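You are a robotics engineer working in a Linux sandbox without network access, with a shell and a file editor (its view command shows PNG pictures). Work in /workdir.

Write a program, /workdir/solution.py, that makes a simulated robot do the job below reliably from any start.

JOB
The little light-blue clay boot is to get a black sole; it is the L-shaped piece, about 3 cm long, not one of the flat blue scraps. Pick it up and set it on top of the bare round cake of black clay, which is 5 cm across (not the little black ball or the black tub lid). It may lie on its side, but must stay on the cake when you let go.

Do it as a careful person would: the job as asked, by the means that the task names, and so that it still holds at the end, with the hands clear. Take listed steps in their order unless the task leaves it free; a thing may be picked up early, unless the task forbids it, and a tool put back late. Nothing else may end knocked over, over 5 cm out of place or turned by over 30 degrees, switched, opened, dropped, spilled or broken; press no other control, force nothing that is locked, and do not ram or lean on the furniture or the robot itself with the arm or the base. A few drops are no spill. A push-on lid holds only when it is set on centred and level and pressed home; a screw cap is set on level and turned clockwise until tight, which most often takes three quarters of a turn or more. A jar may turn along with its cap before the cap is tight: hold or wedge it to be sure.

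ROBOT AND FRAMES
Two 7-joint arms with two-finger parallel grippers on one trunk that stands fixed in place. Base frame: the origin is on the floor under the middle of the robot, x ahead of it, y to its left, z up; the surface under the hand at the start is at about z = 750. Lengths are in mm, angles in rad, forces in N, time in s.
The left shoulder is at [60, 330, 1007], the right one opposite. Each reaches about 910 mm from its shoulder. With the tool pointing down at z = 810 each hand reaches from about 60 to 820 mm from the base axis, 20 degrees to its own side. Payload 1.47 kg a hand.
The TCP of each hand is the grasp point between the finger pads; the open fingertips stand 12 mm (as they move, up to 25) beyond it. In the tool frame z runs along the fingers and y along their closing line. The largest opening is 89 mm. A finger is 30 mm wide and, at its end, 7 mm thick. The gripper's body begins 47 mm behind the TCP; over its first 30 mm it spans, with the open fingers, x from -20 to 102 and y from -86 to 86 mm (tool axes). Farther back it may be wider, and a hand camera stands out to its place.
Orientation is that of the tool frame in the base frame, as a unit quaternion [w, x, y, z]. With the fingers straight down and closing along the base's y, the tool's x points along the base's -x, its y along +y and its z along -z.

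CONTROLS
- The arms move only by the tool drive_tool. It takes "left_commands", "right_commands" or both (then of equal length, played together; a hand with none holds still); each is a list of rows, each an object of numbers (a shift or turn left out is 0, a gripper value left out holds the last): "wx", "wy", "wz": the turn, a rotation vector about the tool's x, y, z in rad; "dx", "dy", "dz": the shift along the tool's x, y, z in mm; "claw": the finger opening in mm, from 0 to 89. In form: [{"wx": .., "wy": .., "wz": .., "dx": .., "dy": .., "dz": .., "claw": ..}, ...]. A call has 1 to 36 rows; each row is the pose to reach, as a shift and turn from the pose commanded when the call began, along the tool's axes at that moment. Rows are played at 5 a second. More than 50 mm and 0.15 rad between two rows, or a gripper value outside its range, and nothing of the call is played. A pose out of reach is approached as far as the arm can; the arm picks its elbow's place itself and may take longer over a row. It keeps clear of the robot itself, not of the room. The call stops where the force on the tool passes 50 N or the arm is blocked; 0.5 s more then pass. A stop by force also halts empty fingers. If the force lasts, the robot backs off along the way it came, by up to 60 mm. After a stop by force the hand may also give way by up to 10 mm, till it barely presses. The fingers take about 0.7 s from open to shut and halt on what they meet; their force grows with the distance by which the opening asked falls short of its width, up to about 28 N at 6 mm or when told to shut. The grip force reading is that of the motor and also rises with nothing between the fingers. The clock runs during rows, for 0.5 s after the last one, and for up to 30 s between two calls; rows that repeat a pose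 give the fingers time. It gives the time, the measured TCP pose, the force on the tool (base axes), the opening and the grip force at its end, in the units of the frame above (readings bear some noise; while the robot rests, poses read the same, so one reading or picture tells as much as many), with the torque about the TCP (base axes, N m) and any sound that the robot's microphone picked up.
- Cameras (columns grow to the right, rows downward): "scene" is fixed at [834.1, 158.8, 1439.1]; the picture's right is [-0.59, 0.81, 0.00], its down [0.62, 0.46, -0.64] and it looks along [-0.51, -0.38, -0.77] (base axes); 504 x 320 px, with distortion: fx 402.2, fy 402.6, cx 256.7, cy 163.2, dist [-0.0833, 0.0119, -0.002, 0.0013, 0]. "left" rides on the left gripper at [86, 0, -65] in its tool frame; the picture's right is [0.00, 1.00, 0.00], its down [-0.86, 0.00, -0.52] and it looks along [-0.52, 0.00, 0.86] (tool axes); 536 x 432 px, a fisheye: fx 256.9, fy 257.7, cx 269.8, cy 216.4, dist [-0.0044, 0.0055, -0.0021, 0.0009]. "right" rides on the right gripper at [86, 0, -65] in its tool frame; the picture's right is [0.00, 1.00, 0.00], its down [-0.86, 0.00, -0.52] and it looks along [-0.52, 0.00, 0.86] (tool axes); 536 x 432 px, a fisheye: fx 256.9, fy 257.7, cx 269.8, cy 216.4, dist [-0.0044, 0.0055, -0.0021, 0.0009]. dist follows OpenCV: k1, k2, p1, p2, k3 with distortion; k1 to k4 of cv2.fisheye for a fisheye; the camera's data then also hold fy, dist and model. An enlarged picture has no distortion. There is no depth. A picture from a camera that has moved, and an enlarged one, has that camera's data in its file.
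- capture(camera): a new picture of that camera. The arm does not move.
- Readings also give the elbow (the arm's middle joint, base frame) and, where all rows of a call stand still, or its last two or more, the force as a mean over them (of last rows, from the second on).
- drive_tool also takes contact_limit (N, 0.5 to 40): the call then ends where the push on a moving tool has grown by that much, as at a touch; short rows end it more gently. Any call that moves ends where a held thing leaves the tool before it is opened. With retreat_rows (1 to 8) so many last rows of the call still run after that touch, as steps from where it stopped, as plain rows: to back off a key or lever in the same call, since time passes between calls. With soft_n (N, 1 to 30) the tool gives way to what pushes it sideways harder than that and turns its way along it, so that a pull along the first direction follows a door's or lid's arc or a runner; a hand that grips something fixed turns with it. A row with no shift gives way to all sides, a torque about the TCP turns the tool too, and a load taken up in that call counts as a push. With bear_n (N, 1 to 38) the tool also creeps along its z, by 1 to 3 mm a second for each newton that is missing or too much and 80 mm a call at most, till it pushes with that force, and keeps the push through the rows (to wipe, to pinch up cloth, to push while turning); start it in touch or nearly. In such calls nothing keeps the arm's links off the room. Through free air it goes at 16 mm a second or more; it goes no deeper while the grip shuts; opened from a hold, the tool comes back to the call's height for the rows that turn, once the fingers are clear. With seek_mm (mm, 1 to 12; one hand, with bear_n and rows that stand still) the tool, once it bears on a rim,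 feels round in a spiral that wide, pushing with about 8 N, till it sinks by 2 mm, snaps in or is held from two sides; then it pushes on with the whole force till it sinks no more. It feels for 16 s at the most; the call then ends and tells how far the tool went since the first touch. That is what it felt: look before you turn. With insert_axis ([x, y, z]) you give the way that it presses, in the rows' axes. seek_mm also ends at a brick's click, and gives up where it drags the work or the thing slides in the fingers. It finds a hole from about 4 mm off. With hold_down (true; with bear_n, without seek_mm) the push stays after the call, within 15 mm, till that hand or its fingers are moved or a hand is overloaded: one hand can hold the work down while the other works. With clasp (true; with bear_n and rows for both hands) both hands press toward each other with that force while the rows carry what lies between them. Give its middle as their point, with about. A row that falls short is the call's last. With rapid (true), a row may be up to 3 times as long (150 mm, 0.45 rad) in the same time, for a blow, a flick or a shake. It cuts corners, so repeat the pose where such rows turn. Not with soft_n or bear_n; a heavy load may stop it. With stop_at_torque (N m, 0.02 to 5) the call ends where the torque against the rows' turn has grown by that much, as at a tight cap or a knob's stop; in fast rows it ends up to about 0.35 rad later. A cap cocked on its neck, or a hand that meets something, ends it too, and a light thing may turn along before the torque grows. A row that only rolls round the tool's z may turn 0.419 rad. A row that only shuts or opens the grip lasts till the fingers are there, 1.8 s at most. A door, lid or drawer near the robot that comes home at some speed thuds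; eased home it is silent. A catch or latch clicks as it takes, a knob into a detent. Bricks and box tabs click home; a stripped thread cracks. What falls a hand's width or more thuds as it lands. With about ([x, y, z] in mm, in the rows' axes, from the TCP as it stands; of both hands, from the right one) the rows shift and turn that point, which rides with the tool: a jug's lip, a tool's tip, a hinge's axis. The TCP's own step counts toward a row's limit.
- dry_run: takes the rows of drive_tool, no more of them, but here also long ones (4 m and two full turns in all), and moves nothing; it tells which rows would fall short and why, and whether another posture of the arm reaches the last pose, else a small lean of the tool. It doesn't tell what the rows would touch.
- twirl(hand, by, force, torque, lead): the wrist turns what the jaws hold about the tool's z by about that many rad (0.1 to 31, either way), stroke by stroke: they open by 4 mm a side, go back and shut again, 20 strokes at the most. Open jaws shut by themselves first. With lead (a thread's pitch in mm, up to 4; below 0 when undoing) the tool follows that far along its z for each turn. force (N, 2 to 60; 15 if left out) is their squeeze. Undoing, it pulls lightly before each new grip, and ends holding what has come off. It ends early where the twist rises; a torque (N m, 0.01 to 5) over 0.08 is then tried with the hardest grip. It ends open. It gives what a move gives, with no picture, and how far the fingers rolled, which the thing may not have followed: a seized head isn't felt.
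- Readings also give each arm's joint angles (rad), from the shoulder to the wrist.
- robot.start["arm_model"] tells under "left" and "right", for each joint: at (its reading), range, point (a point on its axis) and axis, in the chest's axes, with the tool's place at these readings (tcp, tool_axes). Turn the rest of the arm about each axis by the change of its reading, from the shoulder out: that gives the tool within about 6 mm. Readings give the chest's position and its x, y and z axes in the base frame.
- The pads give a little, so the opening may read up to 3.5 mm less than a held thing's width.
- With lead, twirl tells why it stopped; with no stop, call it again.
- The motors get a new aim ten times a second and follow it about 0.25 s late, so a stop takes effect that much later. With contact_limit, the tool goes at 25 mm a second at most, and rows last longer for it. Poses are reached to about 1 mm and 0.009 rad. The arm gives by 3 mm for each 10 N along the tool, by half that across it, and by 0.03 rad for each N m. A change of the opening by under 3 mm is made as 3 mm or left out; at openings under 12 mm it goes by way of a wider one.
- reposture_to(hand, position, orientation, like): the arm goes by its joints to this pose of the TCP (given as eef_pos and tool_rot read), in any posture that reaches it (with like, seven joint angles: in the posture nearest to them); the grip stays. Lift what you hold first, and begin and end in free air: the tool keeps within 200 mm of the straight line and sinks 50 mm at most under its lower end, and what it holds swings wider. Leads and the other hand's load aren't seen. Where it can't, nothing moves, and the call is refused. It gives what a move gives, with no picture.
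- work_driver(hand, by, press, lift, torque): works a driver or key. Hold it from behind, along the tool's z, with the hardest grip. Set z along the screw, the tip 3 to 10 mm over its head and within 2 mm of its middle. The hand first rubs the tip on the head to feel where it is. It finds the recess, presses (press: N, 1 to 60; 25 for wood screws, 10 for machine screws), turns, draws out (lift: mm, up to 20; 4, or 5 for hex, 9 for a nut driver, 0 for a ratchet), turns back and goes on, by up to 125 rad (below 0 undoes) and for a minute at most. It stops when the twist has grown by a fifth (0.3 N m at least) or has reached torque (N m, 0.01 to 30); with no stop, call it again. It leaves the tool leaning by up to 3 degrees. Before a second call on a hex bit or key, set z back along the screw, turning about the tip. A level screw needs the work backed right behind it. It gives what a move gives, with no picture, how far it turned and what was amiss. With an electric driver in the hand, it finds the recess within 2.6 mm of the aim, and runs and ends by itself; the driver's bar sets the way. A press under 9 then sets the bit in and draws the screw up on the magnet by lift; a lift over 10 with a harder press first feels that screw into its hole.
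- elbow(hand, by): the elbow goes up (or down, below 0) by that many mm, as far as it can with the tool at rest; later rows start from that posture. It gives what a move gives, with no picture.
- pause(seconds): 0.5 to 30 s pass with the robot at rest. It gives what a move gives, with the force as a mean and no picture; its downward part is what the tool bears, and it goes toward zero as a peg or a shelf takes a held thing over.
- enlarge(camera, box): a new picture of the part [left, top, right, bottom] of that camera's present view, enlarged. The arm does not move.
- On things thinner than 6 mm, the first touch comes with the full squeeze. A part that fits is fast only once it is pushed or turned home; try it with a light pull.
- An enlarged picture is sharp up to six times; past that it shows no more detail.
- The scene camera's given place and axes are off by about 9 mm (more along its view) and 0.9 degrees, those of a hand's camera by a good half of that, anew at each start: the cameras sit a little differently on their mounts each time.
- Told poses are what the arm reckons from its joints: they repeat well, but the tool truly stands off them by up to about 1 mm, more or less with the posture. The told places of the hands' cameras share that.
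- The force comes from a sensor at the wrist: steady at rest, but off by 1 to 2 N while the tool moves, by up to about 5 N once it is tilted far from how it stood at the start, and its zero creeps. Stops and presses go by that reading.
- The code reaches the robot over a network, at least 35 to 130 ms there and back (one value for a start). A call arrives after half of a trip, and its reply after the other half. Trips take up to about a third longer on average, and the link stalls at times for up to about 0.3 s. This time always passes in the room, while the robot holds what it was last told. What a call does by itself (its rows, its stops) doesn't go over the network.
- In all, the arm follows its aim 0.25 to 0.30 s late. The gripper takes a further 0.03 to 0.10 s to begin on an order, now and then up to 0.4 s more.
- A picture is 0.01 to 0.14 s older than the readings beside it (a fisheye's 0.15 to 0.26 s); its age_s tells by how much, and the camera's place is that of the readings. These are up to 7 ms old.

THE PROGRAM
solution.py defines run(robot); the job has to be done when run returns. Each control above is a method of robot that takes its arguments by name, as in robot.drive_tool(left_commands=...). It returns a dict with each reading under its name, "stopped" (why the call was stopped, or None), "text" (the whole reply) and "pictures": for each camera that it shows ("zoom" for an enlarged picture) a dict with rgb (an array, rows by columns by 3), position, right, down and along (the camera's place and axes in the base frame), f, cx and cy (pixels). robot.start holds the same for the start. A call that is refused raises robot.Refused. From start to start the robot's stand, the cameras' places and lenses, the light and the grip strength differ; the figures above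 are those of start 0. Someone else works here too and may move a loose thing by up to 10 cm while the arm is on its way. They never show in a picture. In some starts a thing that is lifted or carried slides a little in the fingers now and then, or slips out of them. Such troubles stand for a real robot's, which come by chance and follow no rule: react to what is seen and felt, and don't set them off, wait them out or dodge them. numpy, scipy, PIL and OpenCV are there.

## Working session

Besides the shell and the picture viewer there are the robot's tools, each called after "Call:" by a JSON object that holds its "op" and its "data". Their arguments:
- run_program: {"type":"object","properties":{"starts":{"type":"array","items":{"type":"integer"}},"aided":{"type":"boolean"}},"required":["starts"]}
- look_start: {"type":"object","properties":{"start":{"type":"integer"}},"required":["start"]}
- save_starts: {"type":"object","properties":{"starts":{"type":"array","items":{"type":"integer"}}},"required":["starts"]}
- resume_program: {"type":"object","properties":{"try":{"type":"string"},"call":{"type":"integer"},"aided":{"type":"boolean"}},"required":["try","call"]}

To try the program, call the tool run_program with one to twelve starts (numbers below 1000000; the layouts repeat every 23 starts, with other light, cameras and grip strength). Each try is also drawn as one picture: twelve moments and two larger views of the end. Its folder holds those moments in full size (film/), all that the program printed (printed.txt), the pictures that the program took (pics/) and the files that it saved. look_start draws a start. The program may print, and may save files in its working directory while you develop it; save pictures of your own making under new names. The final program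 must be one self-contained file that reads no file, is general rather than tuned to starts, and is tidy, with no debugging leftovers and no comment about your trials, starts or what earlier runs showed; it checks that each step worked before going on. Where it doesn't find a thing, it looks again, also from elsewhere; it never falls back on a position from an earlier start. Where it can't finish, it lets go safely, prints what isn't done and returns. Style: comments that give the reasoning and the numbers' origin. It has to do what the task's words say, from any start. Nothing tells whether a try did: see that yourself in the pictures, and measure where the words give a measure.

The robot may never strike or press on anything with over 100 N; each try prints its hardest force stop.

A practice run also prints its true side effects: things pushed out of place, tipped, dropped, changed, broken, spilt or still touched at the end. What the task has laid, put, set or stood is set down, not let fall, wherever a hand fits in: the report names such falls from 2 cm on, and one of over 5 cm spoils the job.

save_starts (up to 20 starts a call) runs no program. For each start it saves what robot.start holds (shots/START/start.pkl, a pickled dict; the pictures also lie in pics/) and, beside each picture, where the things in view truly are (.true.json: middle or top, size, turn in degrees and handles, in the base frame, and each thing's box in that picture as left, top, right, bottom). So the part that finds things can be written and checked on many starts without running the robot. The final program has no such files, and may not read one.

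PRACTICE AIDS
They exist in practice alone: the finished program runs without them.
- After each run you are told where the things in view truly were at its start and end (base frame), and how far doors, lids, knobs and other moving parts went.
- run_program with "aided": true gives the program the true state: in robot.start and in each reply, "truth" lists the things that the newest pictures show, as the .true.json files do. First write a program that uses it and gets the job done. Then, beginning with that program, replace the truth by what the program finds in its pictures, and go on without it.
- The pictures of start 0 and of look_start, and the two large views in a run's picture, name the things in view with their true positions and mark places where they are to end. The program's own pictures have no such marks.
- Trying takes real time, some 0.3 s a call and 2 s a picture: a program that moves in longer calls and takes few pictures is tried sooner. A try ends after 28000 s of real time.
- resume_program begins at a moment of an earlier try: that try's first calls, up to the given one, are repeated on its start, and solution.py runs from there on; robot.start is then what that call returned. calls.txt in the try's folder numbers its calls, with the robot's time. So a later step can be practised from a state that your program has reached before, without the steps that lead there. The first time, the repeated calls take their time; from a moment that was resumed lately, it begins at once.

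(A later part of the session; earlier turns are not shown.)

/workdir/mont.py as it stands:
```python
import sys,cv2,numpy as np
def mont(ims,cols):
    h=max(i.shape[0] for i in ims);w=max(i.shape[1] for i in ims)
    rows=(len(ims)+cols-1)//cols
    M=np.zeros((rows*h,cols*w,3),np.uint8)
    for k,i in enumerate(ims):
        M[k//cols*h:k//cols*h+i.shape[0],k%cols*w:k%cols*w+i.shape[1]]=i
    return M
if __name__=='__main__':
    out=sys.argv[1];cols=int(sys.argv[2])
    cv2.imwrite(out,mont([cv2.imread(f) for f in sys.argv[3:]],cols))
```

View /workdir/v/a.png

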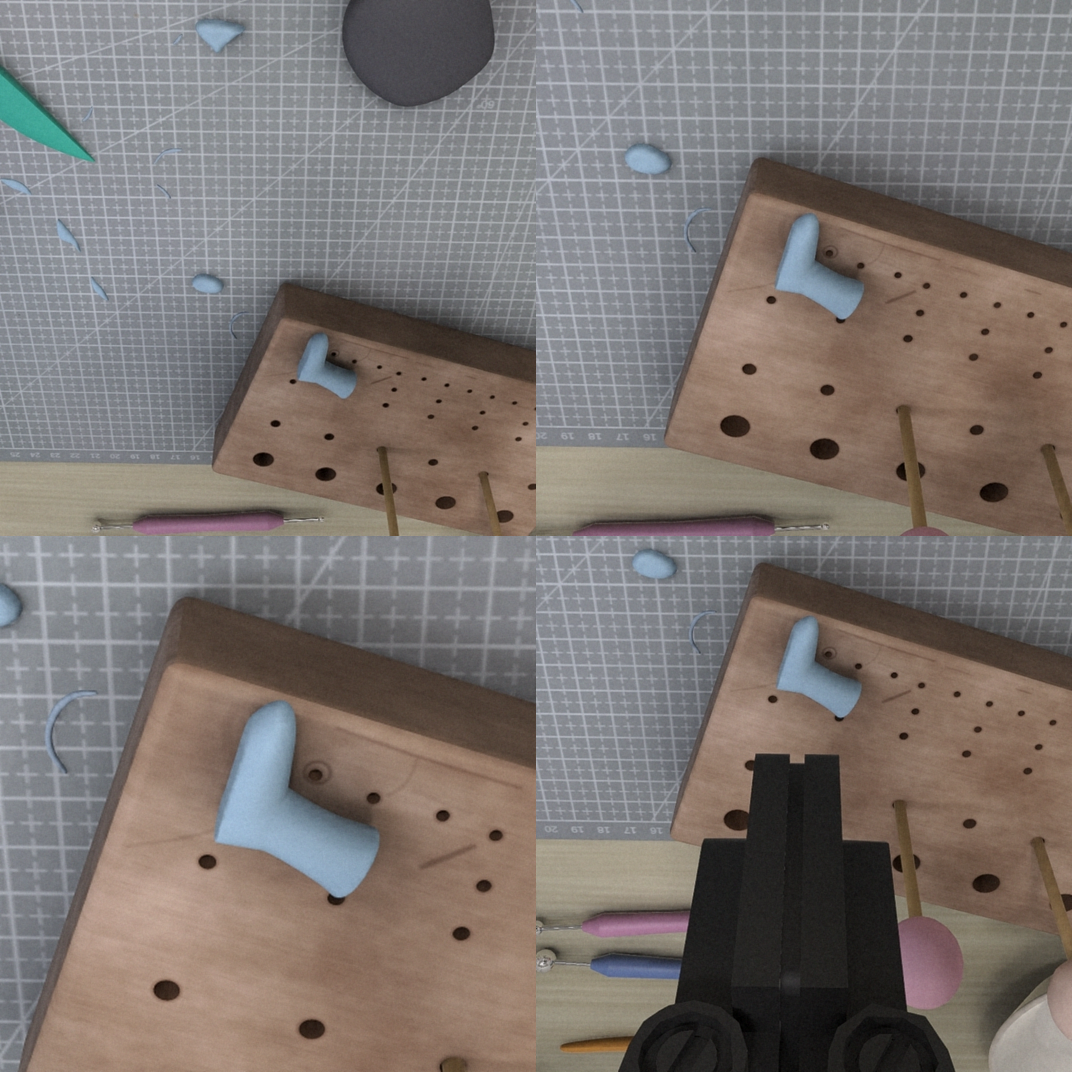

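```bash
cd /workdir; cat > lib.py <<'E'
import json,cv2,numpy as np
def load(png):
    d=json.load(open(png[:-4]+'.json'))
    d={k:(np.array(v) if isinstance(v,list) else v) for k,v in d.items()}
    d['rgb']=cv2.imread(png)[:,:,::-1].copy()
    return d
def project(c,P):
    d=P-c['position']; x=d@c['right'];y=d@c['down'];z=d@c['along']
    if c.get('model')=='fisheye':
        r=np.hypot(x,y)+1e-9; th=np.arctan2(r,z); k=c['dist']
        td=th*(1+k[0]*th**2+k[1]*th**4+k[2]*th**6+k[3]*th**8)
        return np.stack([c['cx']+c['f']*td*x/r,c['cy']+c.get('fy',c['f'])*td*y/r],-1)
    return np.stack([c['cx']+c['f']*x/z,c['cy']+c.get('fy',c['f'])*y/z],-1)
def top(c,ctr,half,res):
    g=np.arange(-half,half,res)
    X,Y=np.meshgrid(ctr[0]+g,ctr[1]+g,indexing='ij')
    uv=project(c,np.stack([X,Y,np.full_like(X,ctr[2])],-1)).astype(np.float32)
    return cv2.remap(c['rgb'],uv[...,0],uv[...,1],cv2.INTER_LINEAR)
E
python3 - <<'E'
from lib import *
from mont import mont
ims=[]
for n in ['002','005']:
    c=load(f'runs/003_start0/pics/{n}_zoom.png')
    t=top(c,[663,-139,783],30,0.1)[:,:,::-1].copy()
    for k in range(0,600,100):
        cv2.line(t,(k,0),(k,600),(0,255,255),1);cv2.line(t,(0,k),(600,k),(0,255,255),1)
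    ims.append(t)
cv2.imwrite('v/a.png',mont(ims,2))
E
```

```text
(no output)
```

View /workdir/v/a.png

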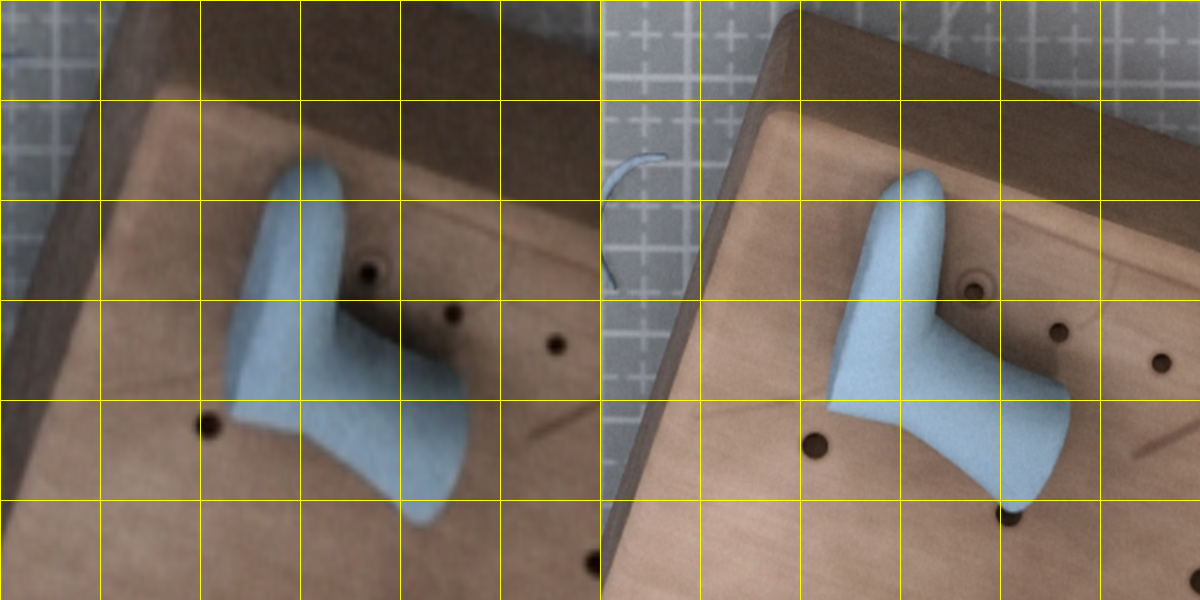

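```bash
cd /workdir; cat > solution.py <<'E'
import numpy as np, pickle, cv2
from scipy.spatial.transform import Rotation as Rot
def R_of(q): return Rot.from_quat([q[1],q[2],q[3],q[0]]).as_matrix()
def down(yaw,tilt=0):
    return Rot.from_euler('z',yaw).as_matrix()@np.diag([-1.,1,-1])@Rot.from_euler('y',tilt).as_matrix()
class A:
    def __init__(s,robot):
        s.r=robot; s.last=robot.start
        s.p=np.array(robot.start['right_eef_pos']); s.R=R_of(robot.start['right_tool_rot'])
    def go(s,p,R,claw=None,step=40,hold=2,**k):
        d=s.R.T@(np.array(p)-s.p); w=Rot.from_matrix(s.R.T@R).as_rotvec()
        n=max(1,int(np.ceil(max(np.linalg.norm(d)/step,np.linalg.norm(w)/0.13))))
        rows=[]
        for i in list(range(1,n+1))+[n]*hold:
            f=i/n
            row=dict(zip(['dx','dy','dz','wx','wy','wz'],map(float,np.r_[d*f,w*f])))
            if claw is not None: row['claw']=claw
            rows.append(row)
        r=s.last=s.r.drive_tool(right_commands=rows,**k)
        s.p=np.array(p,float); s.R=R
        if r['stopped']: s.p=np.array(r['right_eef_pos'])
        print(r['clock'],np.round(p,1),claw,'->',r['right_eef_pos'],r['right_contact_force'],r.get('right_mean force'),r['right_opening'],r['right_gripper_force'],r['stopped'],[l for l in r['text'].split('\n') if not l.startswith(('left','right_','chest','clock','right j'))])
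        return s.last
def show(r):
    for t in r['truth']:
        if 'boot' in t['name'] or 'lump' in t['name']: print(t)
def run(robot):
    a=A(robot)
    T={t['name']:t for t in robot.start['truth']}
    b=np.array(T['smooth clay boot']['centre']); c=np.array(T['black clay lump']['centre'])
    R=down(np.radians(-18))
    m=np.array([585,b[1]-50,0])
    a.go(m+[0,0,900],R)
    for cl in [70,44,34,24,12]:
        a.go(m+[0,0,786],R,claw=cl)
        a.go(m+[0,0,760],R,step=2,contact_limit=3,hold=0)
        a.go(a.p,R)
        a.go(m+[0,0,790],R)
    a.go(m+[0,0,860],R,claw=40)
    g=b+[7,3,0]
    a.go([g[0],g[1],860],R)
    show(robot.capture(camera='right'))
    a.go([g[0],g[1],810],R)
    a.go([g[0],g[1],785],R,step=2,contact_limit=3,hold=0)
    a.go(a.p+[0,0,4],R)
    robot.enlarge(camera='right',box=[190,200,350,360])
    for cl in [30,26,23,20]:
        a.go(a.p,R,claw=cl)
        show(robot.enlarge(camera='right',box=[190,200,350,360]))
    a.go(a.p+[0,0,15],R,step=5)
    show(robot.enlarge(camera='right',box=[190,200,350,360]))
    a.go([c[0]+2,c[1],a.p[2]],R,step=15)
    show(robot.enlarge(camera='right',box=[190,200,350,360]))
    a.go(a.p+[0,0,-30],R,step=2,contact_limit=2,hold=0)
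    a.go(a.p,R)
    show(robot.enlarge(camera='right',box=[190,200,350,360]))
    a.go(a.p,R,claw=40)
    show(robot.enlarge(camera='right',box=[190,200,350,360]))
    a.go(a.p+[0,0,80],R,step=10)
    show(robot.enlarge(camera='right',box=[210,160,330,280]))
E
```

```text
(no output)
```

Call:
{"op": "run_program", "data": {"starts": [0], "aided": true}}

```text
start 0: the program ran to its end; ended at 55 s after 47 calls; force stops 0; side effects: none; picture: runs/004_start0/film.png
truly, at the start (base frame, mm): smooth clay boot middle [663.0, -139.0, 783.0]; black clay lump middle [530.0, -110.0, 764.0]; blue clay ball middle [515.0, 85.0, 769.0]; white work tile middle [545.0, 110.0, 753.0], turned -88.0 degrees; pink clay ball middle [580.0, 145.0, 768.0]; black clay ball middle [588.0, 75.0, 765.0]; green modelling tool middle [533.0, -278.0, 756.0], turned 37.0 degrees; clear clay roller middle [545.0, 213.0, 762.0], turned -89.0 degrees; steel detail rod middle [594.0, -320.0, 756.0], turned 36.0 degrees; lamp head middle [702.0, -340.0, 1115.0], turned to 15.0 degrees (shut 0.0, open 30.0); tablet next key middle [607.0, -518.0, 852.0], slid to -0.0 (shut 0.0, open 1.0); tablet back key middle [595.0, -506.0, 827.0], slid to -0.0 (shut 0.0, open 1.0); big clay offcut middle [602.0, -277.0, 755.0]; pointed clay offcut middle [535.0, -179.0, 755.0]; tablet power key middle [577.0, -487.0, 787.0], slid to -0.0 (shut 0.0, open 1.0); white tablet middle [658.0, -444.0, 818.0], turned -136.0 degrees
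truly, at the end (base frame, mm): smooth clay boot middle [662.0, -143.0, 783.0]; black clay lump middle [530.0, -110.0, 764.0]; pointed clay offcut middle [535.0, -179.0, 755.0]; clay trimming middle [505.0, -244.0, 754.0], turned -90.0 degrees; oval clay offcut middle [648.0, -186.0, 755.0]; pink clay bead middle [720.0, -107.0, 837.0], turned -108.0 degrees; pink bead stick middle [721.0, -107.0, 796.0], turned -108.0 degrees; grey craft mat middle [615.0, -249.0, 751.0], turned -90.0 degrees; green modelling tool middle [533.0, -279.0, 756.0], turned 37.0 degrees; beige clay bead middle [735.0, -62.0, 837.0], turned -108.0 degrees; wooden drying board middle [718.0, -94.0, 765.0], turned -108.0 degrees; big clay offcut middle [602.0, -277.0, 755.0]; black clay ball middle [588.0, 75.0, 765.0]; blue clay ball middle [515.0, 85.0, 769.0]; beige bead stick middle [736.0, -61.0, 796.0], turned -108.0 degrees; white work tile middle [545.0, 110.0, 753.0], turned -88.0 degrees
truly, parts that move: lamp head turns from 0 (shut) to 30 (open) degrees: 15 at the start, 15 to 15 on the way, 15 at the end; tablet next key slides from 0 (shut) to 1 (open) mm: -0 at the start, -0 to -0 on the way, -0 at the end; tablet back key slides from 0 (shut) to 1 (open) mm: -0 at the start, -0 to -0 on the way, -0 at the end; tablet power key slides from 0 (shut) to 1 (open) mm: -0 at the start, -0 to -0 on the way, -0 at the end
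'corners': [[555.0, -117.0, 764.0], [538.0, -85.0, 764.0], [507.0, -103.0, 764.0], [524.0, -134.0, 764.0]], 'top_z': 775.0}
46.2 [ 532.  -110.   821.2] None -> [532.1, -109.9, 820.8] [-0.3, -0.1, -0.2] [-0.34, -0.1, -0.14] 20.1 0.2 None []
{'name': 'smooth clay boot', 'centre': [662.0, -143.0, 783.0], 'corners': [[675.0, -140.0, 783.0], [650.0, -139.0, 783.0], [648.0, -141.0, 784.0], [668.0, -151.0, 785.0]], 'top_z': 789.0}
{'name': 'black clay lump', 'centre': [530.0, -110.0, 764.0], 'corners': [[555.0, -117.0, 764.0], [538.0, -85.0, 764.0], [507.0, -103.0, 764.0], [524.0, -134.0, 764.0]], 'top_z': 775.0}
49.5 [ 532.  -110.   791.2] None -> [532.7, -109.5, 798.4] [-0.2, -0.4, 1.4] None 20.1 0.5 stopped in row 14 (right hand): the force on the tool changed by as much as was asked; the commanded pose now lies on the row's line, as far along as the tool got ["stopped in row 14 (right hand): the force on the tool changed by as much as was asked; the commanded pose now lies on the row's line, as far along as the tool got"]
50.7 [ 532.7 -109.5  798.4] None -> [532.7, -109.4, 798.4] [-0.2, -0.3, 1.4] [-0.18, -0.34, 1.27] 20.1 0.2 None []
{'name': 'smooth clay boot', 'centre': [662.0, -143.0, 783.0], 'corners': [[675.0, -140.0, 783.0], [650.0, -139.0, 783.0], [648.0, -141.0, 784.0], [668.0, -151.0, 785.0]], 'top_z': 789.0}
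{'name': 'black clay lump', 'centre': [530.0, -110.0, 763.0], 'corners': [[555.0, -117.0, 764.0], [538.0, -85.0, 764.0], [506.0, -103.0, 764.0], [524.0, -134.0, 764.0]], 'top_z': 775.0}
52.1 [ 532.7 -109.5  798.4] 40 -> [532.3, -109.7, 798.5] [-0.4, -0.2, 0.0] [-0.3, -0.24, 0.23] 40.1 0.0 None []
{'name': 'smooth clay boot', 'centre': [662.0, -143.0, 783.0], 'corners': [[675.0, -140.0, 783.0], [650.0, -139.0, 783.0], [648.0, -141.0, 784.0], [668.0, -151.0, 785.0]], 'top_z': 789.0}
{'name': 'black clay lump', 'centre': [530.0, -110.0, 764.0], 'corners': [[555.0, -117.0, 764.0], [538.0, -85.0, 764.0], [506.0, -103.0, 764.0], [524.0, -134.0, 764.0]], 'top_z': 775.0}
54.7 [ 532.7 -109.5  878.4] None -> [531.9, -110.0, 878.1] [-0.3, -0.2, -0.1] [-0.1, -0.12, -0.02] 40.1 0.1 None []
{'name': 'smooth clay boot', 'centre': [662.0, -143.0, 783.0], 'corners': [[675.0, -140.0, 783.0], [650.0, -139.0, 783.0], [648.0, -141.0, 784.0], [668.0, -151.0, 785.0]], 'top_z': 789.0}
{'name': 'black clay lump', 'centre': [530.0, -110.0, 764.0], 'corners': [[555.0, -117.0, 764.0], [538.0, -85.0, 764.0], [506.0, -103.0, 764.0], [524.0, -134.0, 764.0]], 'top_z': 775.0}
```

```bash
cd /workdir; grep -v lump runs/004_start0/printed.txt | cut -c1-200; python3 mont.py v/a.png 4 runs/004_start0/pics/*_zoom.png
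```

```text
2.1 [ 585. -189.  900.] None -> [585.3, -188.9, 900.1] [-0.1, -0.1, 0.0] [0.42, -0.15, -0.26] 88.7 0.1 None []
3.7 [ 585. -189.  786.] 70 -> [584.7, -188.8, 785.7] [-0.4, -0.2, -0.1] [0.2, -0.09, -0.35] 70.0 0.0 None []
6.1 [ 585. -189.  760.] None -> [585.2, -189.1, 773.4] [-0.2, 0.1, 0.8] None 70.0 0.4 stopped in row 9 (right hand): the force on the tool changed by as much as was asked; the commanded pose now lies 
7.2 [ 585.2 -189.1  773.4] None -> [585.2, -189.1, 773.3] [0.3, -0.2, 0.8] [0.04, -0.05, 0.82] 70.0 0.2 None []
8.4 [ 585. -189.  790.] None -> [584.8, -189.0, 789.4] [-0.3, 0.2, 0.0] [-0.23, -0.1, 0.18] 70.0 0.0 None []
9.6 [ 585. -189.  786.] 44 -> [584.9, -188.7, 785.4] [-0.1, 0.2, 0.0] [-0.09, 0.11, -0.05] 43.9 0.0 None []
11.3 [ 585. -189.  760.] None -> [585.1, -188.9, 776.8] [0.3, -0.1, 0.7] None 43.9 0.1 stopped in row 6 (right hand): the force on the tool changed by as much as was asked; the commanded pose now lies
12.5 [ 585.1 -188.9  776.8] None -> [584.9, -188.7, 776.8] [0.2, -0.2, 0.3] [0.16, -0.08, 0.46] 43.9 0.0 None []
13.7 [ 585. -189.  790.] None -> [584.4, -188.9, 789.7] [-0.1, -0.1, -0.1] [-0.15, 0.07, 0.14] 43.9 0.0 None []
14.8 [ 585. -189.  786.] 34 -> [584.8, -188.9, 786.1] [0.0, 0.0, 0.0] [0.08, -0.08, 0.04] 34.0 0.0 None []
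16.6 [ 585. -189.  760.] None -> [585.0, -189.0, 777.4] [-0.3, -0.1, 0.5] None 34.0 0.1 stopped in row 6 (right hand): the force on the tool changed by as much as was asked; the commanded pose now lie
17.7 [ 585.  -189.   777.4] None -> [585.0, -189.0, 777.4] [-0.5, -0.1, 0.5] [-0.29, -0.05, 0.33] 34.0 0.0 None []
18.9 [ 585. -189.  790.] None -> [585.4, -188.9, 789.8] [0.0, -0.1, 0.0] [-0.24, -0.13, 0.01] 34.0 0.0 None []
20.0 [ 585. -189.  786.] 24 -> [584.7, -189.4, 785.9] [-0.3, -0.1, -0.1] [-0.16, -0.1, -0.11] 24.1 0.1 None []
21.7 [ 585. -189.  760.] None -> [585.2, -188.4, 778.8] [-0.4, 0.1, 0.5] None 24.1 0.0 stopped in row 6 (right hand): the force on the tool changed by as much as was asked; the commanded pose now lies
22.9 [ 585.2 -188.4  778.8] None -> [585.2, -188.5, 778.8] [-0.4, -0.1, 0.6] [-0.35, 0.05, 0.57] 24.1 0.0 None []
24.0 [ 585. -189.  790.] None -> [584.6, -188.9, 789.5] [-0.3, -0.3, -0.3] [-0.32, -0.29, -0.18] 24.1 0.0 None []
25.2 [ 585. -189.  786.] 12 -> [584.6, -189.3, 785.9] [0.1, 0.1, 0.0] [0.03, -0.11, -0.06] 11.9 0.1 None []
26.8 [ 585. -189.  760.] None -> [584.7, -190.0, 778.9] [-0.2, -0.2, 0.6] None 11.9 0.0 stopped in row 5 (right hand): the force on the tool changed by as much as was asked; the commanded pose now lie
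27.9 [ 584.7 -190.   778.9] None -> [584.8, -190.1, 778.9] [-0.3, -0.2, 0.6] [-0.16, -0.26, 0.54] 11.9 0.0 None []
29.1 [ 585. -189.  790.] None -> [584.9, -188.4, 789.9] [-0.1, 0.0, 0.1] [-0.27, 0.0, 0.12] 11.9 0.1 None []
30.4 [ 585. -189.  860.] 40 -> [585.1, -188.3, 860.0] [-0.3, 0.0, -0.2] [-0.46, -0.39, 0.31] 40.1 0.1 None []
32.0 [ 670. -136.  860.] None -> [669.8, -135.5, 859.6] [0.0, 0.0, -0.1] [0.53, 0.05, -0.1] 40.1 0.0 None []
{'name': 'smooth clay boot', 'centre': [663.0, -139.0, 783.0], 'corners': [[676.0, -135.0, 783.0], [651.0, -136.0, 783.0], [649.0, -138.0, 784.0], [670.0, -147.0, 785.0]], 'top_z': 789.0}
33.4 [ 670. -136.  810.] None -> [669.8, -135.9, 809.9] [-0.1, -0.2, 0.0] [0.03, 0.01, -0.35] 40.1 0.0 None []
35.3 [ 670. -136.  785.] None -> [670.0, -135.9, 802.2] [-0.6, -0.1, 0.3] None 40.1 0.0 stopped in row 7 (right hand): the force on the tool changed by as much as was asked; the commanded pose now lie
36.4 [ 670.  -135.9  806.2] None -> [670.0, -135.9, 806.3] [-0.3, 0.0, -0.1] [-0.36, -0.01, -0.08] 40.1 0.1 None []
37.8 [ 670.  -135.9  806.2] 30 -> [670.0, -135.9, 806.3] [-0.5, -0.2, 0.1] [-0.31, 0.04, -0.14] 29.9 0.1 None []
{'name': 'smooth clay boot', 'centre': [663.0, -139.0, 783.0], 'corners': [[676.0, -135.0, 783.0], [651.0, -136.0, 783.0], [649.0, -138.0, 784.0], [670.0, -147.0, 785.0]], 'top_z': 789.0}
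39.2 [ 670.  -135.9  806.2] 26 -> [670.0, -135.9, 806.3] [-0.3, 0.0, -0.2] [-0.32, 0.02, -0.16] 25.8 0.0 None []
{'name': 'smooth clay boot', 'centre': [663.0, -139.0, 783.0], 'corners': [[676.0, -135.0, 783.0], [651.0, -136.0, 783.0], [649.0, -138.0, 784.0], [670.0, -147.0, 785.0]], 'top_z': 789.0}
40.4 [ 670.  -135.9  806.2] 23 -> [670.0, -135.9, 806.3] [-0.2, 0.1, 0.0] [-0.32, 0.0, -0.15] 22.8 0.0 None []
{'name': 'smooth clay boot', 'centre': [663.0, -139.0, 783.0], 'corners': [[676.0, -135.0, 783.0], [651.0, -136.0, 783.0], [649.0, -138.0, 784.0], [670.0, -147.0, 785.0]], 'top_z': 789.0}
41.6 [ 670.  -135.9  806.2] 20 -> [670.0, -135.9, 806.3] [-0.5, -0.1, 0.0] [-0.32, 0.0, -0.16] 20.1 0.0 None []
{'name': 'smooth clay boot', 'centre': [664.0, -138.0, 783.0], 'corners': [[676.0, -135.0, 783.0], [651.0, -134.0, 783.0], [649.0, -136.0, 784.0], [670.0, -146.0, 785.0]], 'top_z': 789.0}
43.2 [ 670.  -135.9  821.2] None -> [669.4, -135.3, 821.2] [-0.3, 0.2, -0.3] [-0.11, 0.01, -0.21] 20.1 0.1 None []
{'name': 'smooth clay boot', 'centre': [662.0, -143.0, 783.0], 'corners': [[675.0, -140.0, 783.0], [650.0, -139.0, 783.0], [648.0, -141.0, 784.0], [668.0, -151.0, 785.0]], 'top_z': 789.0}
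46.2 [ 532.  -110.   821.2] None -> [532.1, -109.9, 820.8] [-0.3, -0.1, -0.2] [-0.34, -0.1, -0.14] 20.1 0.2 None []
{'name': 'smooth clay boot', 'centre': [662.0, -143.0, 783.0], 'corners': [[675.0, -140.0, 783.0], [650.0, -139.0, 783.0], [648.0, -141.0, 784.0], [668.0, -151.0, 785.0]], 'top_z': 789.0}
49.5 [ 532.  -110.   791.2] None -> [532.7, -109.5, 798.4] [-0.2, -0.4, 1.4] None 20.1 0.5 stopped in row 14 (right hand): the force on the tool changed by as much as was asked; the commanded pose now
50.7 [ 532.7 -109.5  798.4] None -> [532.7, -109.4, 798.4] [-0.2, -0.3, 1.4] [-0.18, -0.34, 1.27] 20.1 0.2 None []
{'name': 'smooth clay boot', 'centre': [662.0, -143.0, 783.0], 'corners': [[675.0, -140.0, 783.0], [650.0, -139.0, 783.0], [648.0, -141.0, 784.0], [668.0, -151.0, 785.0]], 'top_z': 789.0}
52.1 [ 532.7 -109.5  798.4] 40 -> [532.3, -109.7, 798.5] [-0.4, -0.2, 0.0] [-0.3, -0.24, 0.23] 40.1 0.0 None []
{'name': 'smooth clay boot', 'centre': [662.0, -143.0, 783.0], 'corners': [[675.0, -140.0, 783.0], [650.0, -139.0, 783.0], [648.0, -141.0, 784.0], [668.0, -151.0, 785.0]], 'top_z': 789.0}
54.7 [ 532.7 -109.5  878.4] None -> [531.9, -110.0, 878.1] [-0.3, -0.2, -0.1] [-0.1, -0.12, -0.02] 40.1 0.1 None []
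{'name': 'smooth clay boot', 'centre': [662.0, -143.0, 783.0], 'corners': [[675.0, -140.0, 783.0], [650.0, -139.0, 783.0], [648.0, -141.0, 784.0], [668.0, -151.0, 785.0]], 'top_z': 789.0}
```

View /workdir/v/a.png

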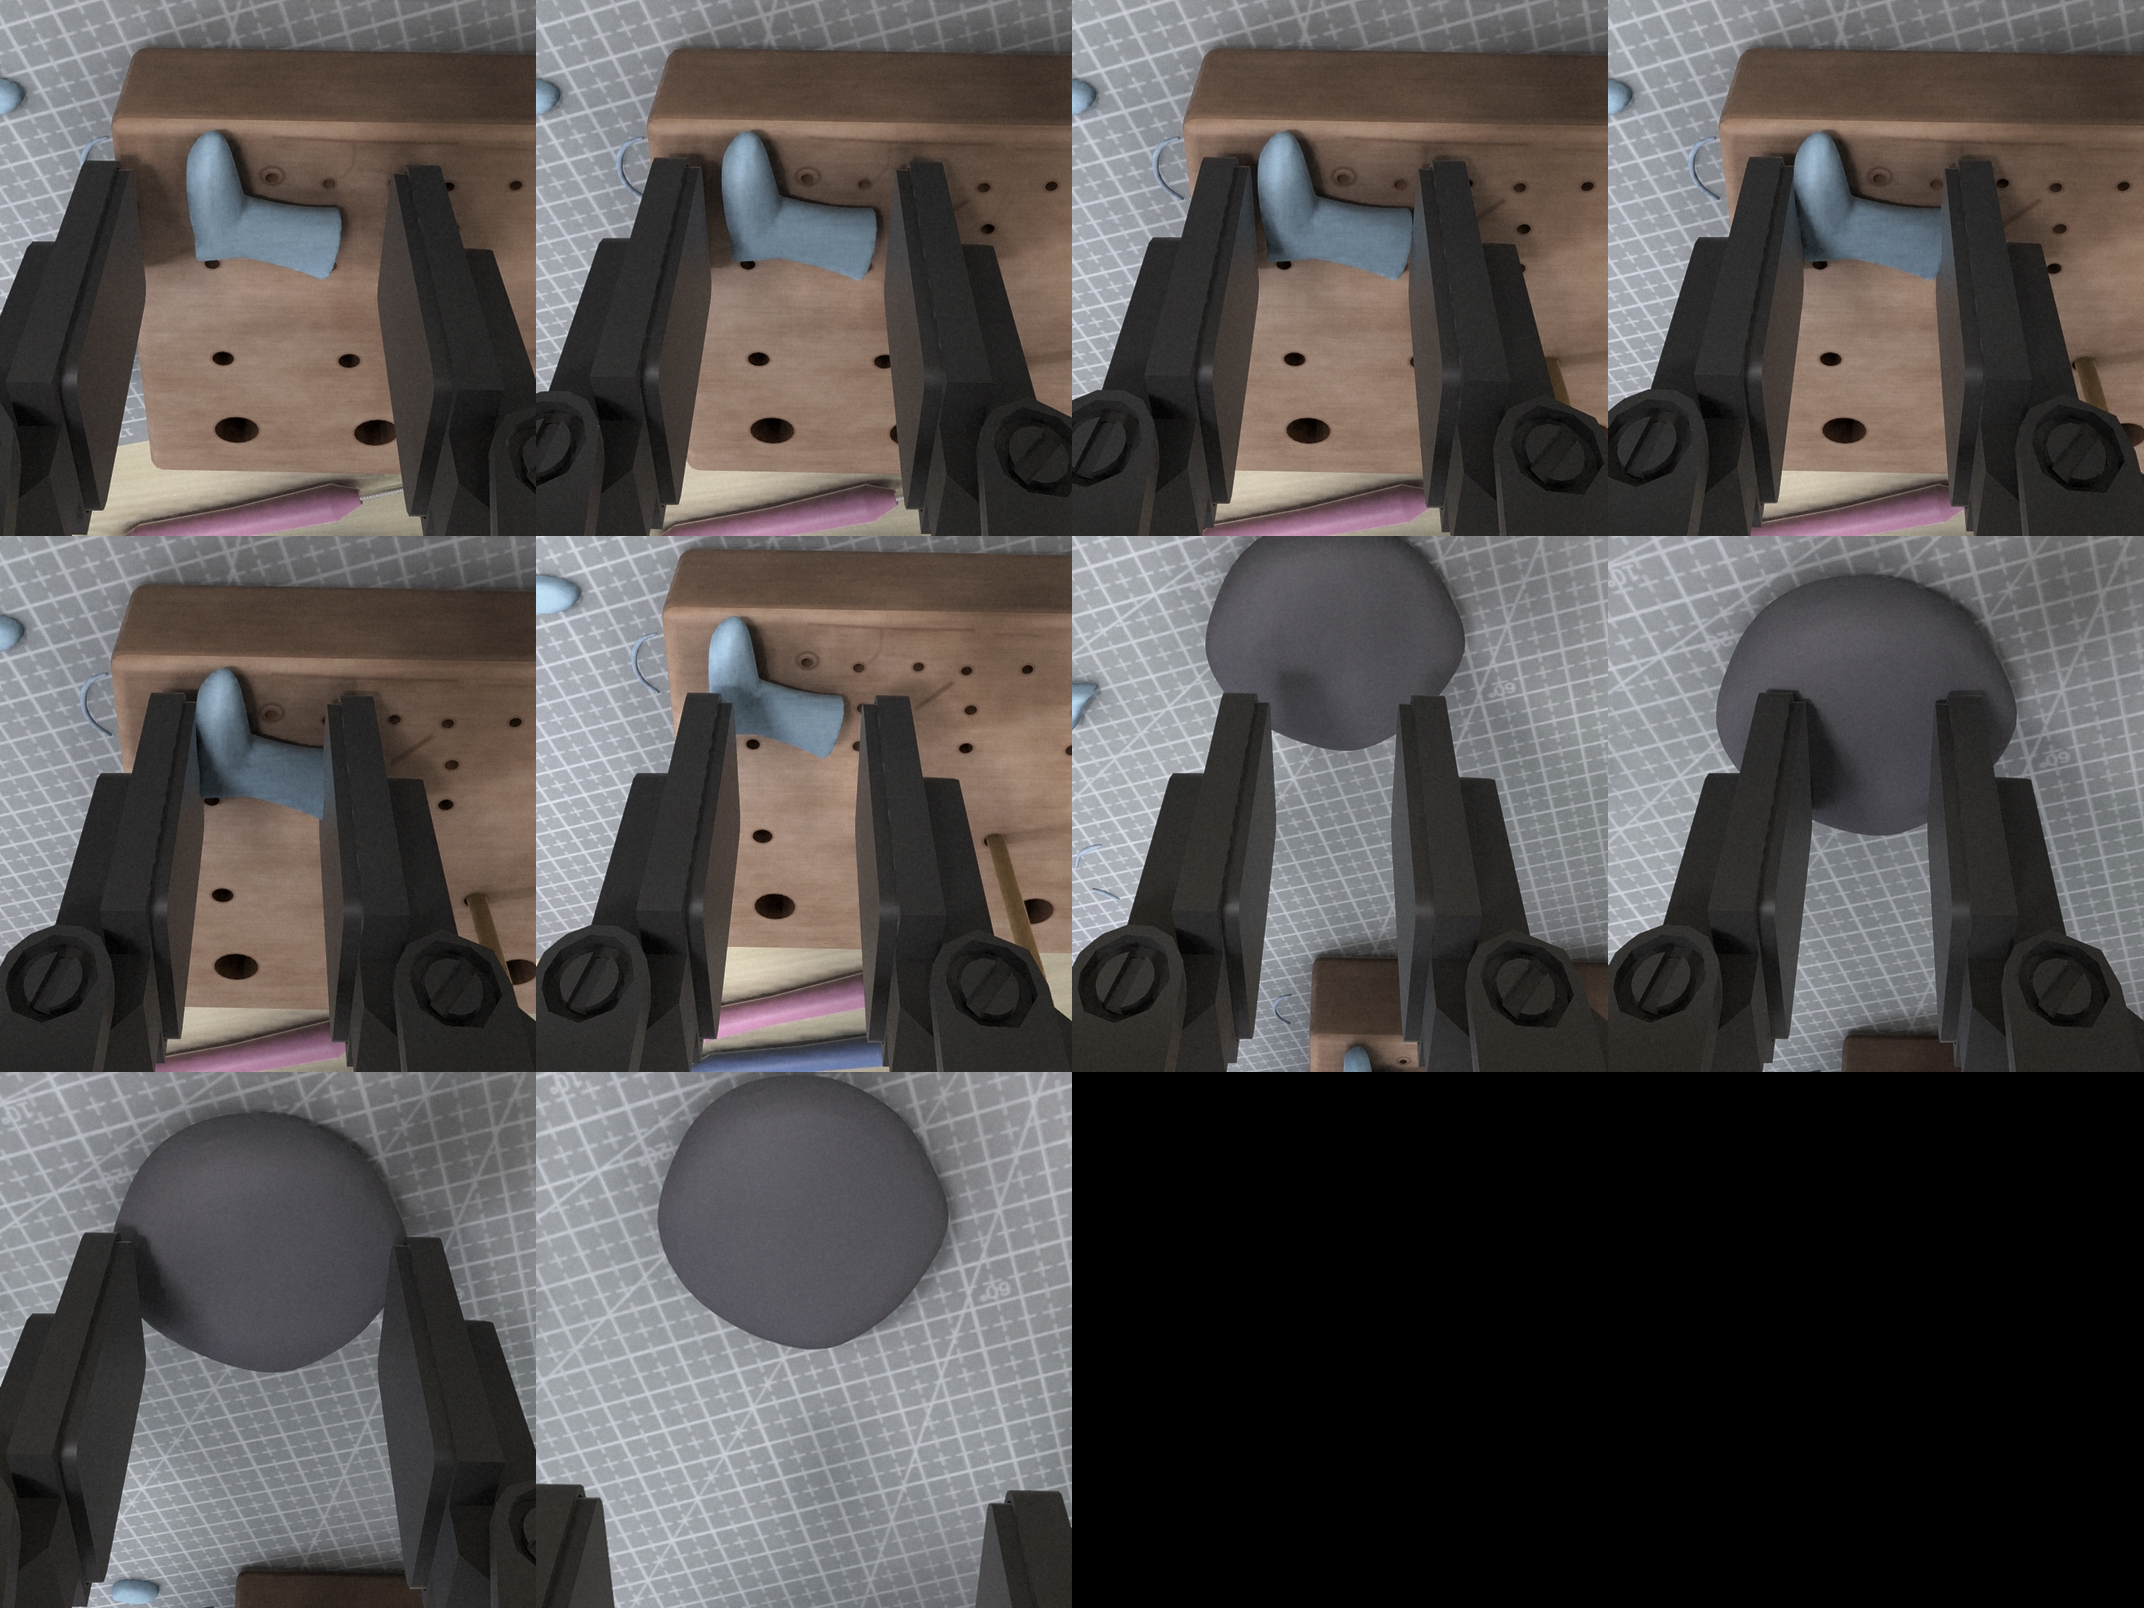

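```bash
cd /workdir; sed -n 22,40p runs/004_start0/calls.txt; python3 - <<'E'
s=open('solution.py').read()
i=s.index('def run(robot)')
s=s[:i]+'''def run(robot):
    a=A(robot)
    c=np.array([530,-110,764.])
    R=a.R
    a.go(a.p+[0,0,-1.5],R)
    for cl in [23,20,17,14]:
        r=a.go(a.p,R,claw=cl)
        show(robot.enlarge(camera='right',box=[215,200,325,310]))
        if r['right_gripper_force']>3: break
    a.go(a.p+[0,0,15],R,step=5)
    show(robot.enlarge(camera='right',box=[215,200,325,310]))
    a.go([c[0]+2,c[1],a.p[2]],R,step=15)
    show(robot.enlarge(camera='right',box=[215,200,325,310]))
    a.go(a.p+[0,0,-30],R,step=2,contact_limit=2,hold=0)
    a.go(a.p,R)
    show(robot.enlarge(camera='right',box=[215,200,325,310]))
    a.go(a.p,R,claw=36)
    show(robot.enlarge(camera='right',box=[215,200,325,310]))
    a.go(a.p+[0,0,80],R,step=10)
    show(robot.enlarge(camera='right',box=[210,160,330,280]))
'''
open('solution.py','w').write(s)
E
```

```text
22 30.4 s drive_tool
23 32.0 s drive_tool
24 32.0 s capture
25 33.4 s drive_tool
26 35.3 s drive_tool
27 36.4 s drive_tool
28 36.5 s enlarge
29 37.8 s drive_tool
30 37.9 s enlarge
31 39.2 s drive_tool
32 39.3 s enlarge
33 40.4 s drive_tool
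34 40.5 s enlarge
35 41.6 s drive_tool
36 41.7 s enlarge
37 43.2 s drive_tool
38 43.3 s enlarge
39 46.2 s drive_tool
40 46.3 s enlarge
```

Call:
{"op": "resume_program", "data": {"try": "runs/004_start0", "call": 31, "aided": true}}

```text
start 0: the program ran to its end; ended at 58 s after 20 calls; force stops 0; side effects: none; picture: runs/005_start0/film.png
truly, at the start (base frame, mm): smooth clay boot middle [663.0, -139.0, 783.0]; black clay lump middle [530.0, -110.0, 764.0]; blue clay ball middle [515.0, 85.0, 769.0]; white work tile middle [545.0, 110.0, 753.0], turned -88.0 degrees; pink clay ball middle [580.0, 145.0, 768.0]; black clay ball middle [588.0, 75.0, 765.0]; green modelling tool middle [533.0, -278.0, 756.0], turned 37.0 degrees; clear clay roller middle [545.0, 213.0, 762.0], turned -89.0 degrees; steel detail rod middle [594.0, -320.0, 756.0], turned 36.0 degrees; lamp head middle [702.0, -340.0, 1115.0], turned to 15.0 degrees (shut 0.0, open 30.0); tablet next key middle [607.0, -518.0, 852.0], slid to -0.0 (shut 0.0, open 1.0); tablet back key middle [595.0, -506.0, 827.0], slid to -0.0 (shut 0.0, open 1.0); big clay offcut middle [602.0, -277.0, 755.0]; pointed clay offcut middle [535.0, -179.0, 755.0]; tablet power key middle [577.0, -487.0, 787.0], slid to -0.0 (shut 0.0, open 1.0); white tablet middle [658.0, -444.0, 818.0], turned -136.0 degrees
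truly, at the end (base frame, mm): smooth clay boot middle [527.0, -108.0, 780.0]; black clay lump middle [530.0, -110.0, 764.0]; pointed clay offcut middle [535.0, -179.0, 755.0]; clay trimming middle [505.0, -244.0, 754.0], turned -90.0 degrees; oval clay offcut middle [648.0, -186.0, 755.0]; pink clay bead middle [720.0, -107.0, 837.0], turned -108.0 degrees; pink bead stick middle [721.0, -107.0, 796.0], turned -108.0 degrees; grey craft mat middle [615.0, -249.0, 751.0], turned -90.0 degrees; green modelling tool middle [533.0, -279.0, 756.0], turned 37.0 degrees; beige clay bead middle [735.0, -62.0, 837.0], turned -108.0 degrees; wooden drying board middle [718.0, -94.0, 765.0], turned -108.0 degrees; big clay offcut middle [602.0, -277.0, 755.0]; black clay ball middle [588.0, 75.0, 765.0]; blue clay ball middle [515.0, 85.0, 769.0]; beige bead stick middle [736.0, -61.0, 796.0], turned -108.0 degrees; white work tile middle [545.0, 110.0, 753.0], turned -88.0 degrees
truly, parts that move: lamp head turns from 0 (shut) to 30 (open) degrees: 15 at the start, 15 to 15 on the way, 15 at the end; tablet next key slides from 0 (shut) to 1 (open) mm: -0 at the start, -0 to -0 on the way, -0 at the end; tablet back key slides from 0 (shut) to 1 (open) mm: -0 at the start, -0 to -0 on the way, -0 at the end; tablet power key slides from 0 (shut) to 1 (open) mm: -0 at the start, -0 to -0 on the way, -0 at the end
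], 'corners': [[555.0, -117.0, 764.0], [538.0, -85.0, 764.0], [507.0, -103.0, 764.0], [524.0, -134.0, 764.0]], 'top_z': 775.0}
49.9 [ 532.  -110.   819.8] None -> [532.2, -109.8, 819.5] [-0.1, 0.0, -0.3] [-0.33, 0.08, -0.26] 11.9 0.8 None []
{'name': 'smooth clay boot', 'centre': [527.0, -109.0, 799.0], 'corners': [[540.0, -107.0, 798.0], [515.0, -104.0, 798.0], [513.0, -106.0, 800.0], [535.0, -116.0, 799.0]], 'top_z': 805.0}
{'name': 'black clay lump', 'centre': [530.0, -110.0, 764.0], 'corners': [[555.0, -117.0, 764.0], [538.0, -85.0, 764.0], [507.0, -103.0, 764.0], [524.0, -134.0, 764.0]], 'top_z': 775.0}
53.0 [ 532.  -110.   789.8] None -> [532.3, -109.4, 799.4] [-0.1, 0.0, 0.7] None 11.9 0.0 stopped in row 12 (right hand): the force on the tool changed by as much as was asked; the commanded pose now lies on the row's line, as far along as the tool got ["stopped in row 12 (right hand): the force on the tool changed by as much as was asked; the commanded pose now lies on the row's line, as far along as the tool got"]
54.2 [ 532.3 -109.4  799.4] None -> [532.3, -109.5, 799.5] [-0.2, 0.0, 0.7] [-0.13, -0.08, 0.67] 11.9 0.1 None []
{'name': 'smooth clay boot', 'centre': [527.0, -109.0, 780.0], 'corners': [[540.0, -107.0, 778.0], [514.0, -104.0, 780.0], [513.0, -107.0, 780.0], [535.0, -115.0, 780.0]], 'top_z': 786.0}
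{'name': 'black clay lump', 'centre': [530.0, -110.0, 763.0], 'corners': [[555.0, -117.0, 764.0], [538.0, -85.0, 764.0], [506.0, -103.0, 764.0], [523.0, -134.0, 764.0]], 'top_z': 775.0}
55.6 [ 532.3 -109.4  799.4] 36 -> [532.3, -109.5, 799.5] [-0.1, -0.3, 0.1] [-0.2, -0.16, 0.18] 36.0 0.0 None []
{'name': 'smooth clay boot', 'centre': [527.0, -108.0, 780.0], 'corners': [[540.0, -106.0, 780.0], [514.0, -104.0, 780.0], [512.0, -106.0, 781.0], [533.0, -115.0, 777.0]], 'top_z': 786.0}
{'name': 'black clay lump', 'centre': [530.0, -110.0, 764.0], 'corners': [[555.0, -117.0, 764.0], [538.0, -85.0, 764.0], [506.0, -103.0, 764.0], [524.0, -134.0, 764.0]], 'top_z': 775.0}
58.2 [ 532.3 -109.4  879.4] None -> [531.9, -109.4, 879.5] [0.0, -0.2, -0.1] [-0.17, -0.21, -0.03] 36.0 0.0 None []
{'name': 'smooth clay boot', 'centre': [527.0, -108.0, 780.0], 'corners': [[540.0, -106.0, 780.0], [514.0, -104.0, 780.0], [512.0, -106.0, 781.0], [533.0, -115.0, 777.0]], 'top_z': 786.0}
{'name': 'black clay lump', 'centre': [530.0, -110.0, 764.0], 'corners': [[555.0, -117.0, 764.0], [538.0, -85.0, 764.0], [506.0, -103.0, 764.0], [524.0, -134.0, 764.0]], 'top_z': 775.0}
```

```bash
cd /workdir; grep -v lump runs/005_start0/printed.txt | cut -c1-200; python3 mont.py v/a.png 3 runs/005_start0/pics/*_zoom.png; ls runs/005_start0/pics/
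```

```text
40.4 [ 669.9 -135.8  804.8] None -> [670.1, -135.8, 804.1] [0.0, -0.3, -0.2] [0.0, -0.19, -0.14] 25.8 0.1 None []
41.5 [ 669.9 -135.8  804.8] 23 -> [670.1, -135.8, 804.2] [0.0, -0.3, 0.1] [0.02, -0.25, -0.15] 22.8 0.2 None []
{'name': 'smooth clay boot', 'centre': [663.0, -139.0, 783.0], 'corners': [[676.0, -135.0, 783.0], [651.0, -136.0, 783.0], [649.0, -138.0, 784.0], [670.0, -147.0, 785.0]], 'top_z': 789.0}
42.7 [ 669.9 -135.8  804.8] 20 -> [670.1, -135.9, 804.2] [0.0, -0.3, 0.1] [0.05, -0.27, -0.15] 20.1 0.0 None []
{'name': 'smooth clay boot', 'centre': [664.0, -138.0, 783.0], 'corners': [[676.0, -135.0, 783.0], [651.0, -134.0, 783.0], [649.0, -136.0, 784.0], [670.0, -146.0, 785.0]], 'top_z': 789.0}
43.9 [ 669.9 -135.8  804.8] 17 -> [670.1, -135.8, 804.2] [0.1, -0.3, -0.2] [0.04, -0.25, -0.12] 16.7 0.0 None []
{'name': 'smooth clay boot', 'centre': [664.0, -137.0, 783.0], 'corners': [[677.0, -134.0, 783.0], [652.0, -133.0, 783.0], [650.0, -135.0, 784.0], [671.0, -145.0, 785.0]], 'top_z': 789.0}
45.3 [ 669.9 -135.8  804.8] 14 -> [670.1, -135.8, 804.3] [-0.1, -0.2, 0.0] [0.05, -0.24, -0.1] 11.9 0.5 None []
{'name': 'smooth clay boot', 'centre': [665.0, -135.0, 784.0], 'corners': [[678.0, -133.0, 783.0], [653.0, -131.0, 783.0], [651.0, -132.0, 784.0], [673.0, -142.0, 784.0]], 'top_z': 789.0}
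47.0 [ 669.9 -135.8  819.8] None -> [669.8, -135.7, 819.3] [0.1, -0.2, 0.0] [-0.07, -0.32, -0.06] 11.9 0.1 None []
{'name': 'smooth clay boot', 'centre': [665.0, -135.0, 798.0], 'corners': [[677.0, -133.0, 798.0], [652.0, -130.0, 798.0], [650.0, -132.0, 800.0], [673.0, -141.0, 799.0]], 'top_z': 804.0}
49.9 [ 532.  -110.   819.8] None -> [532.2, -109.8, 819.5] [-0.1, 0.0, -0.3] [-0.33, 0.08, -0.26] 11.9 0.8 None []
{'name': 'smooth clay boot', 'centre': [527.0, -109.0, 799.0], 'corners': [[540.0, -107.0, 798.0], [515.0, -104.0, 798.0], [513.0, -106.0, 800.0], [535.0, -116.0, 799.0]], 'top_z': 805.0}
53.0 [ 532.  -110.   789.8] None -> [532.3, -109.4, 799.4] [-0.1, 0.0, 0.7] None 11.9 0.0 stopped in row 12 (right hand): the force on the tool changed by as much as was asked; the commanded pose now 
54.2 [ 532.3 -109.4  799.4] None -> [532.3, -109.5, 799.5] [-0.2, 0.0, 0.7] [-0.13, -0.08, 0.67] 11.9 0.1 None []
{'name': 'smooth clay boot', 'centre': [527.0, -109.0, 780.0], 'corners': [[540.0, -107.0, 778.0], [514.0, -104.0, 780.0], [513.0, -107.0, 780.0], [535.0, -115.0, 780.0]], 'top_z': 786.0}
55.6 [ 532.3 -109.4  799.4] 36 -> [532.3, -109.5, 799.5] [-0.1, -0.3, 0.1] [-0.2, -0.16, 0.18] 36.0 0.0 None []
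{'name': 'smooth clay boot', 'centre': [527.0, -108.0, 780.0], 'corners': [[540.0, -106.0, 780.0], [514.0, -104.0, 780.0], [512.0, -106.0, 781.0], [533.0, -115.0, 777.0]], 'top_z': 786.0}
58.2 [ 532.3 -109.4  879.4] None -> [531.9, -109.4, 879.5] [0.0, -0.2, -0.1] [-0.17, -0.21, -0.03] 36.0 0.0 None []
{'name': 'smooth clay boot', 'centre': [527.0, -108.0, 780.0], 'corners': [[540.0, -106.0, 780.0], [514.0, -104.0, 780.0], [512.0, -106.0, 781.0], [533.0, -115.0, 777.0]], 'top_z': 786.0}
042_zoom.json
042_zoom.png
044_zoom.json
044_zoom.png
047_zoom.json
047_zoom.png
049_zoom.json
049_zoom.png
051_zoom.json
051_zoom.png
054_zoom.json
054_zoom.png
057_zoom.json
057_zoom.png
060_zoom.json
060_zoom.png
062_zoom.json
062_zoom.png
```

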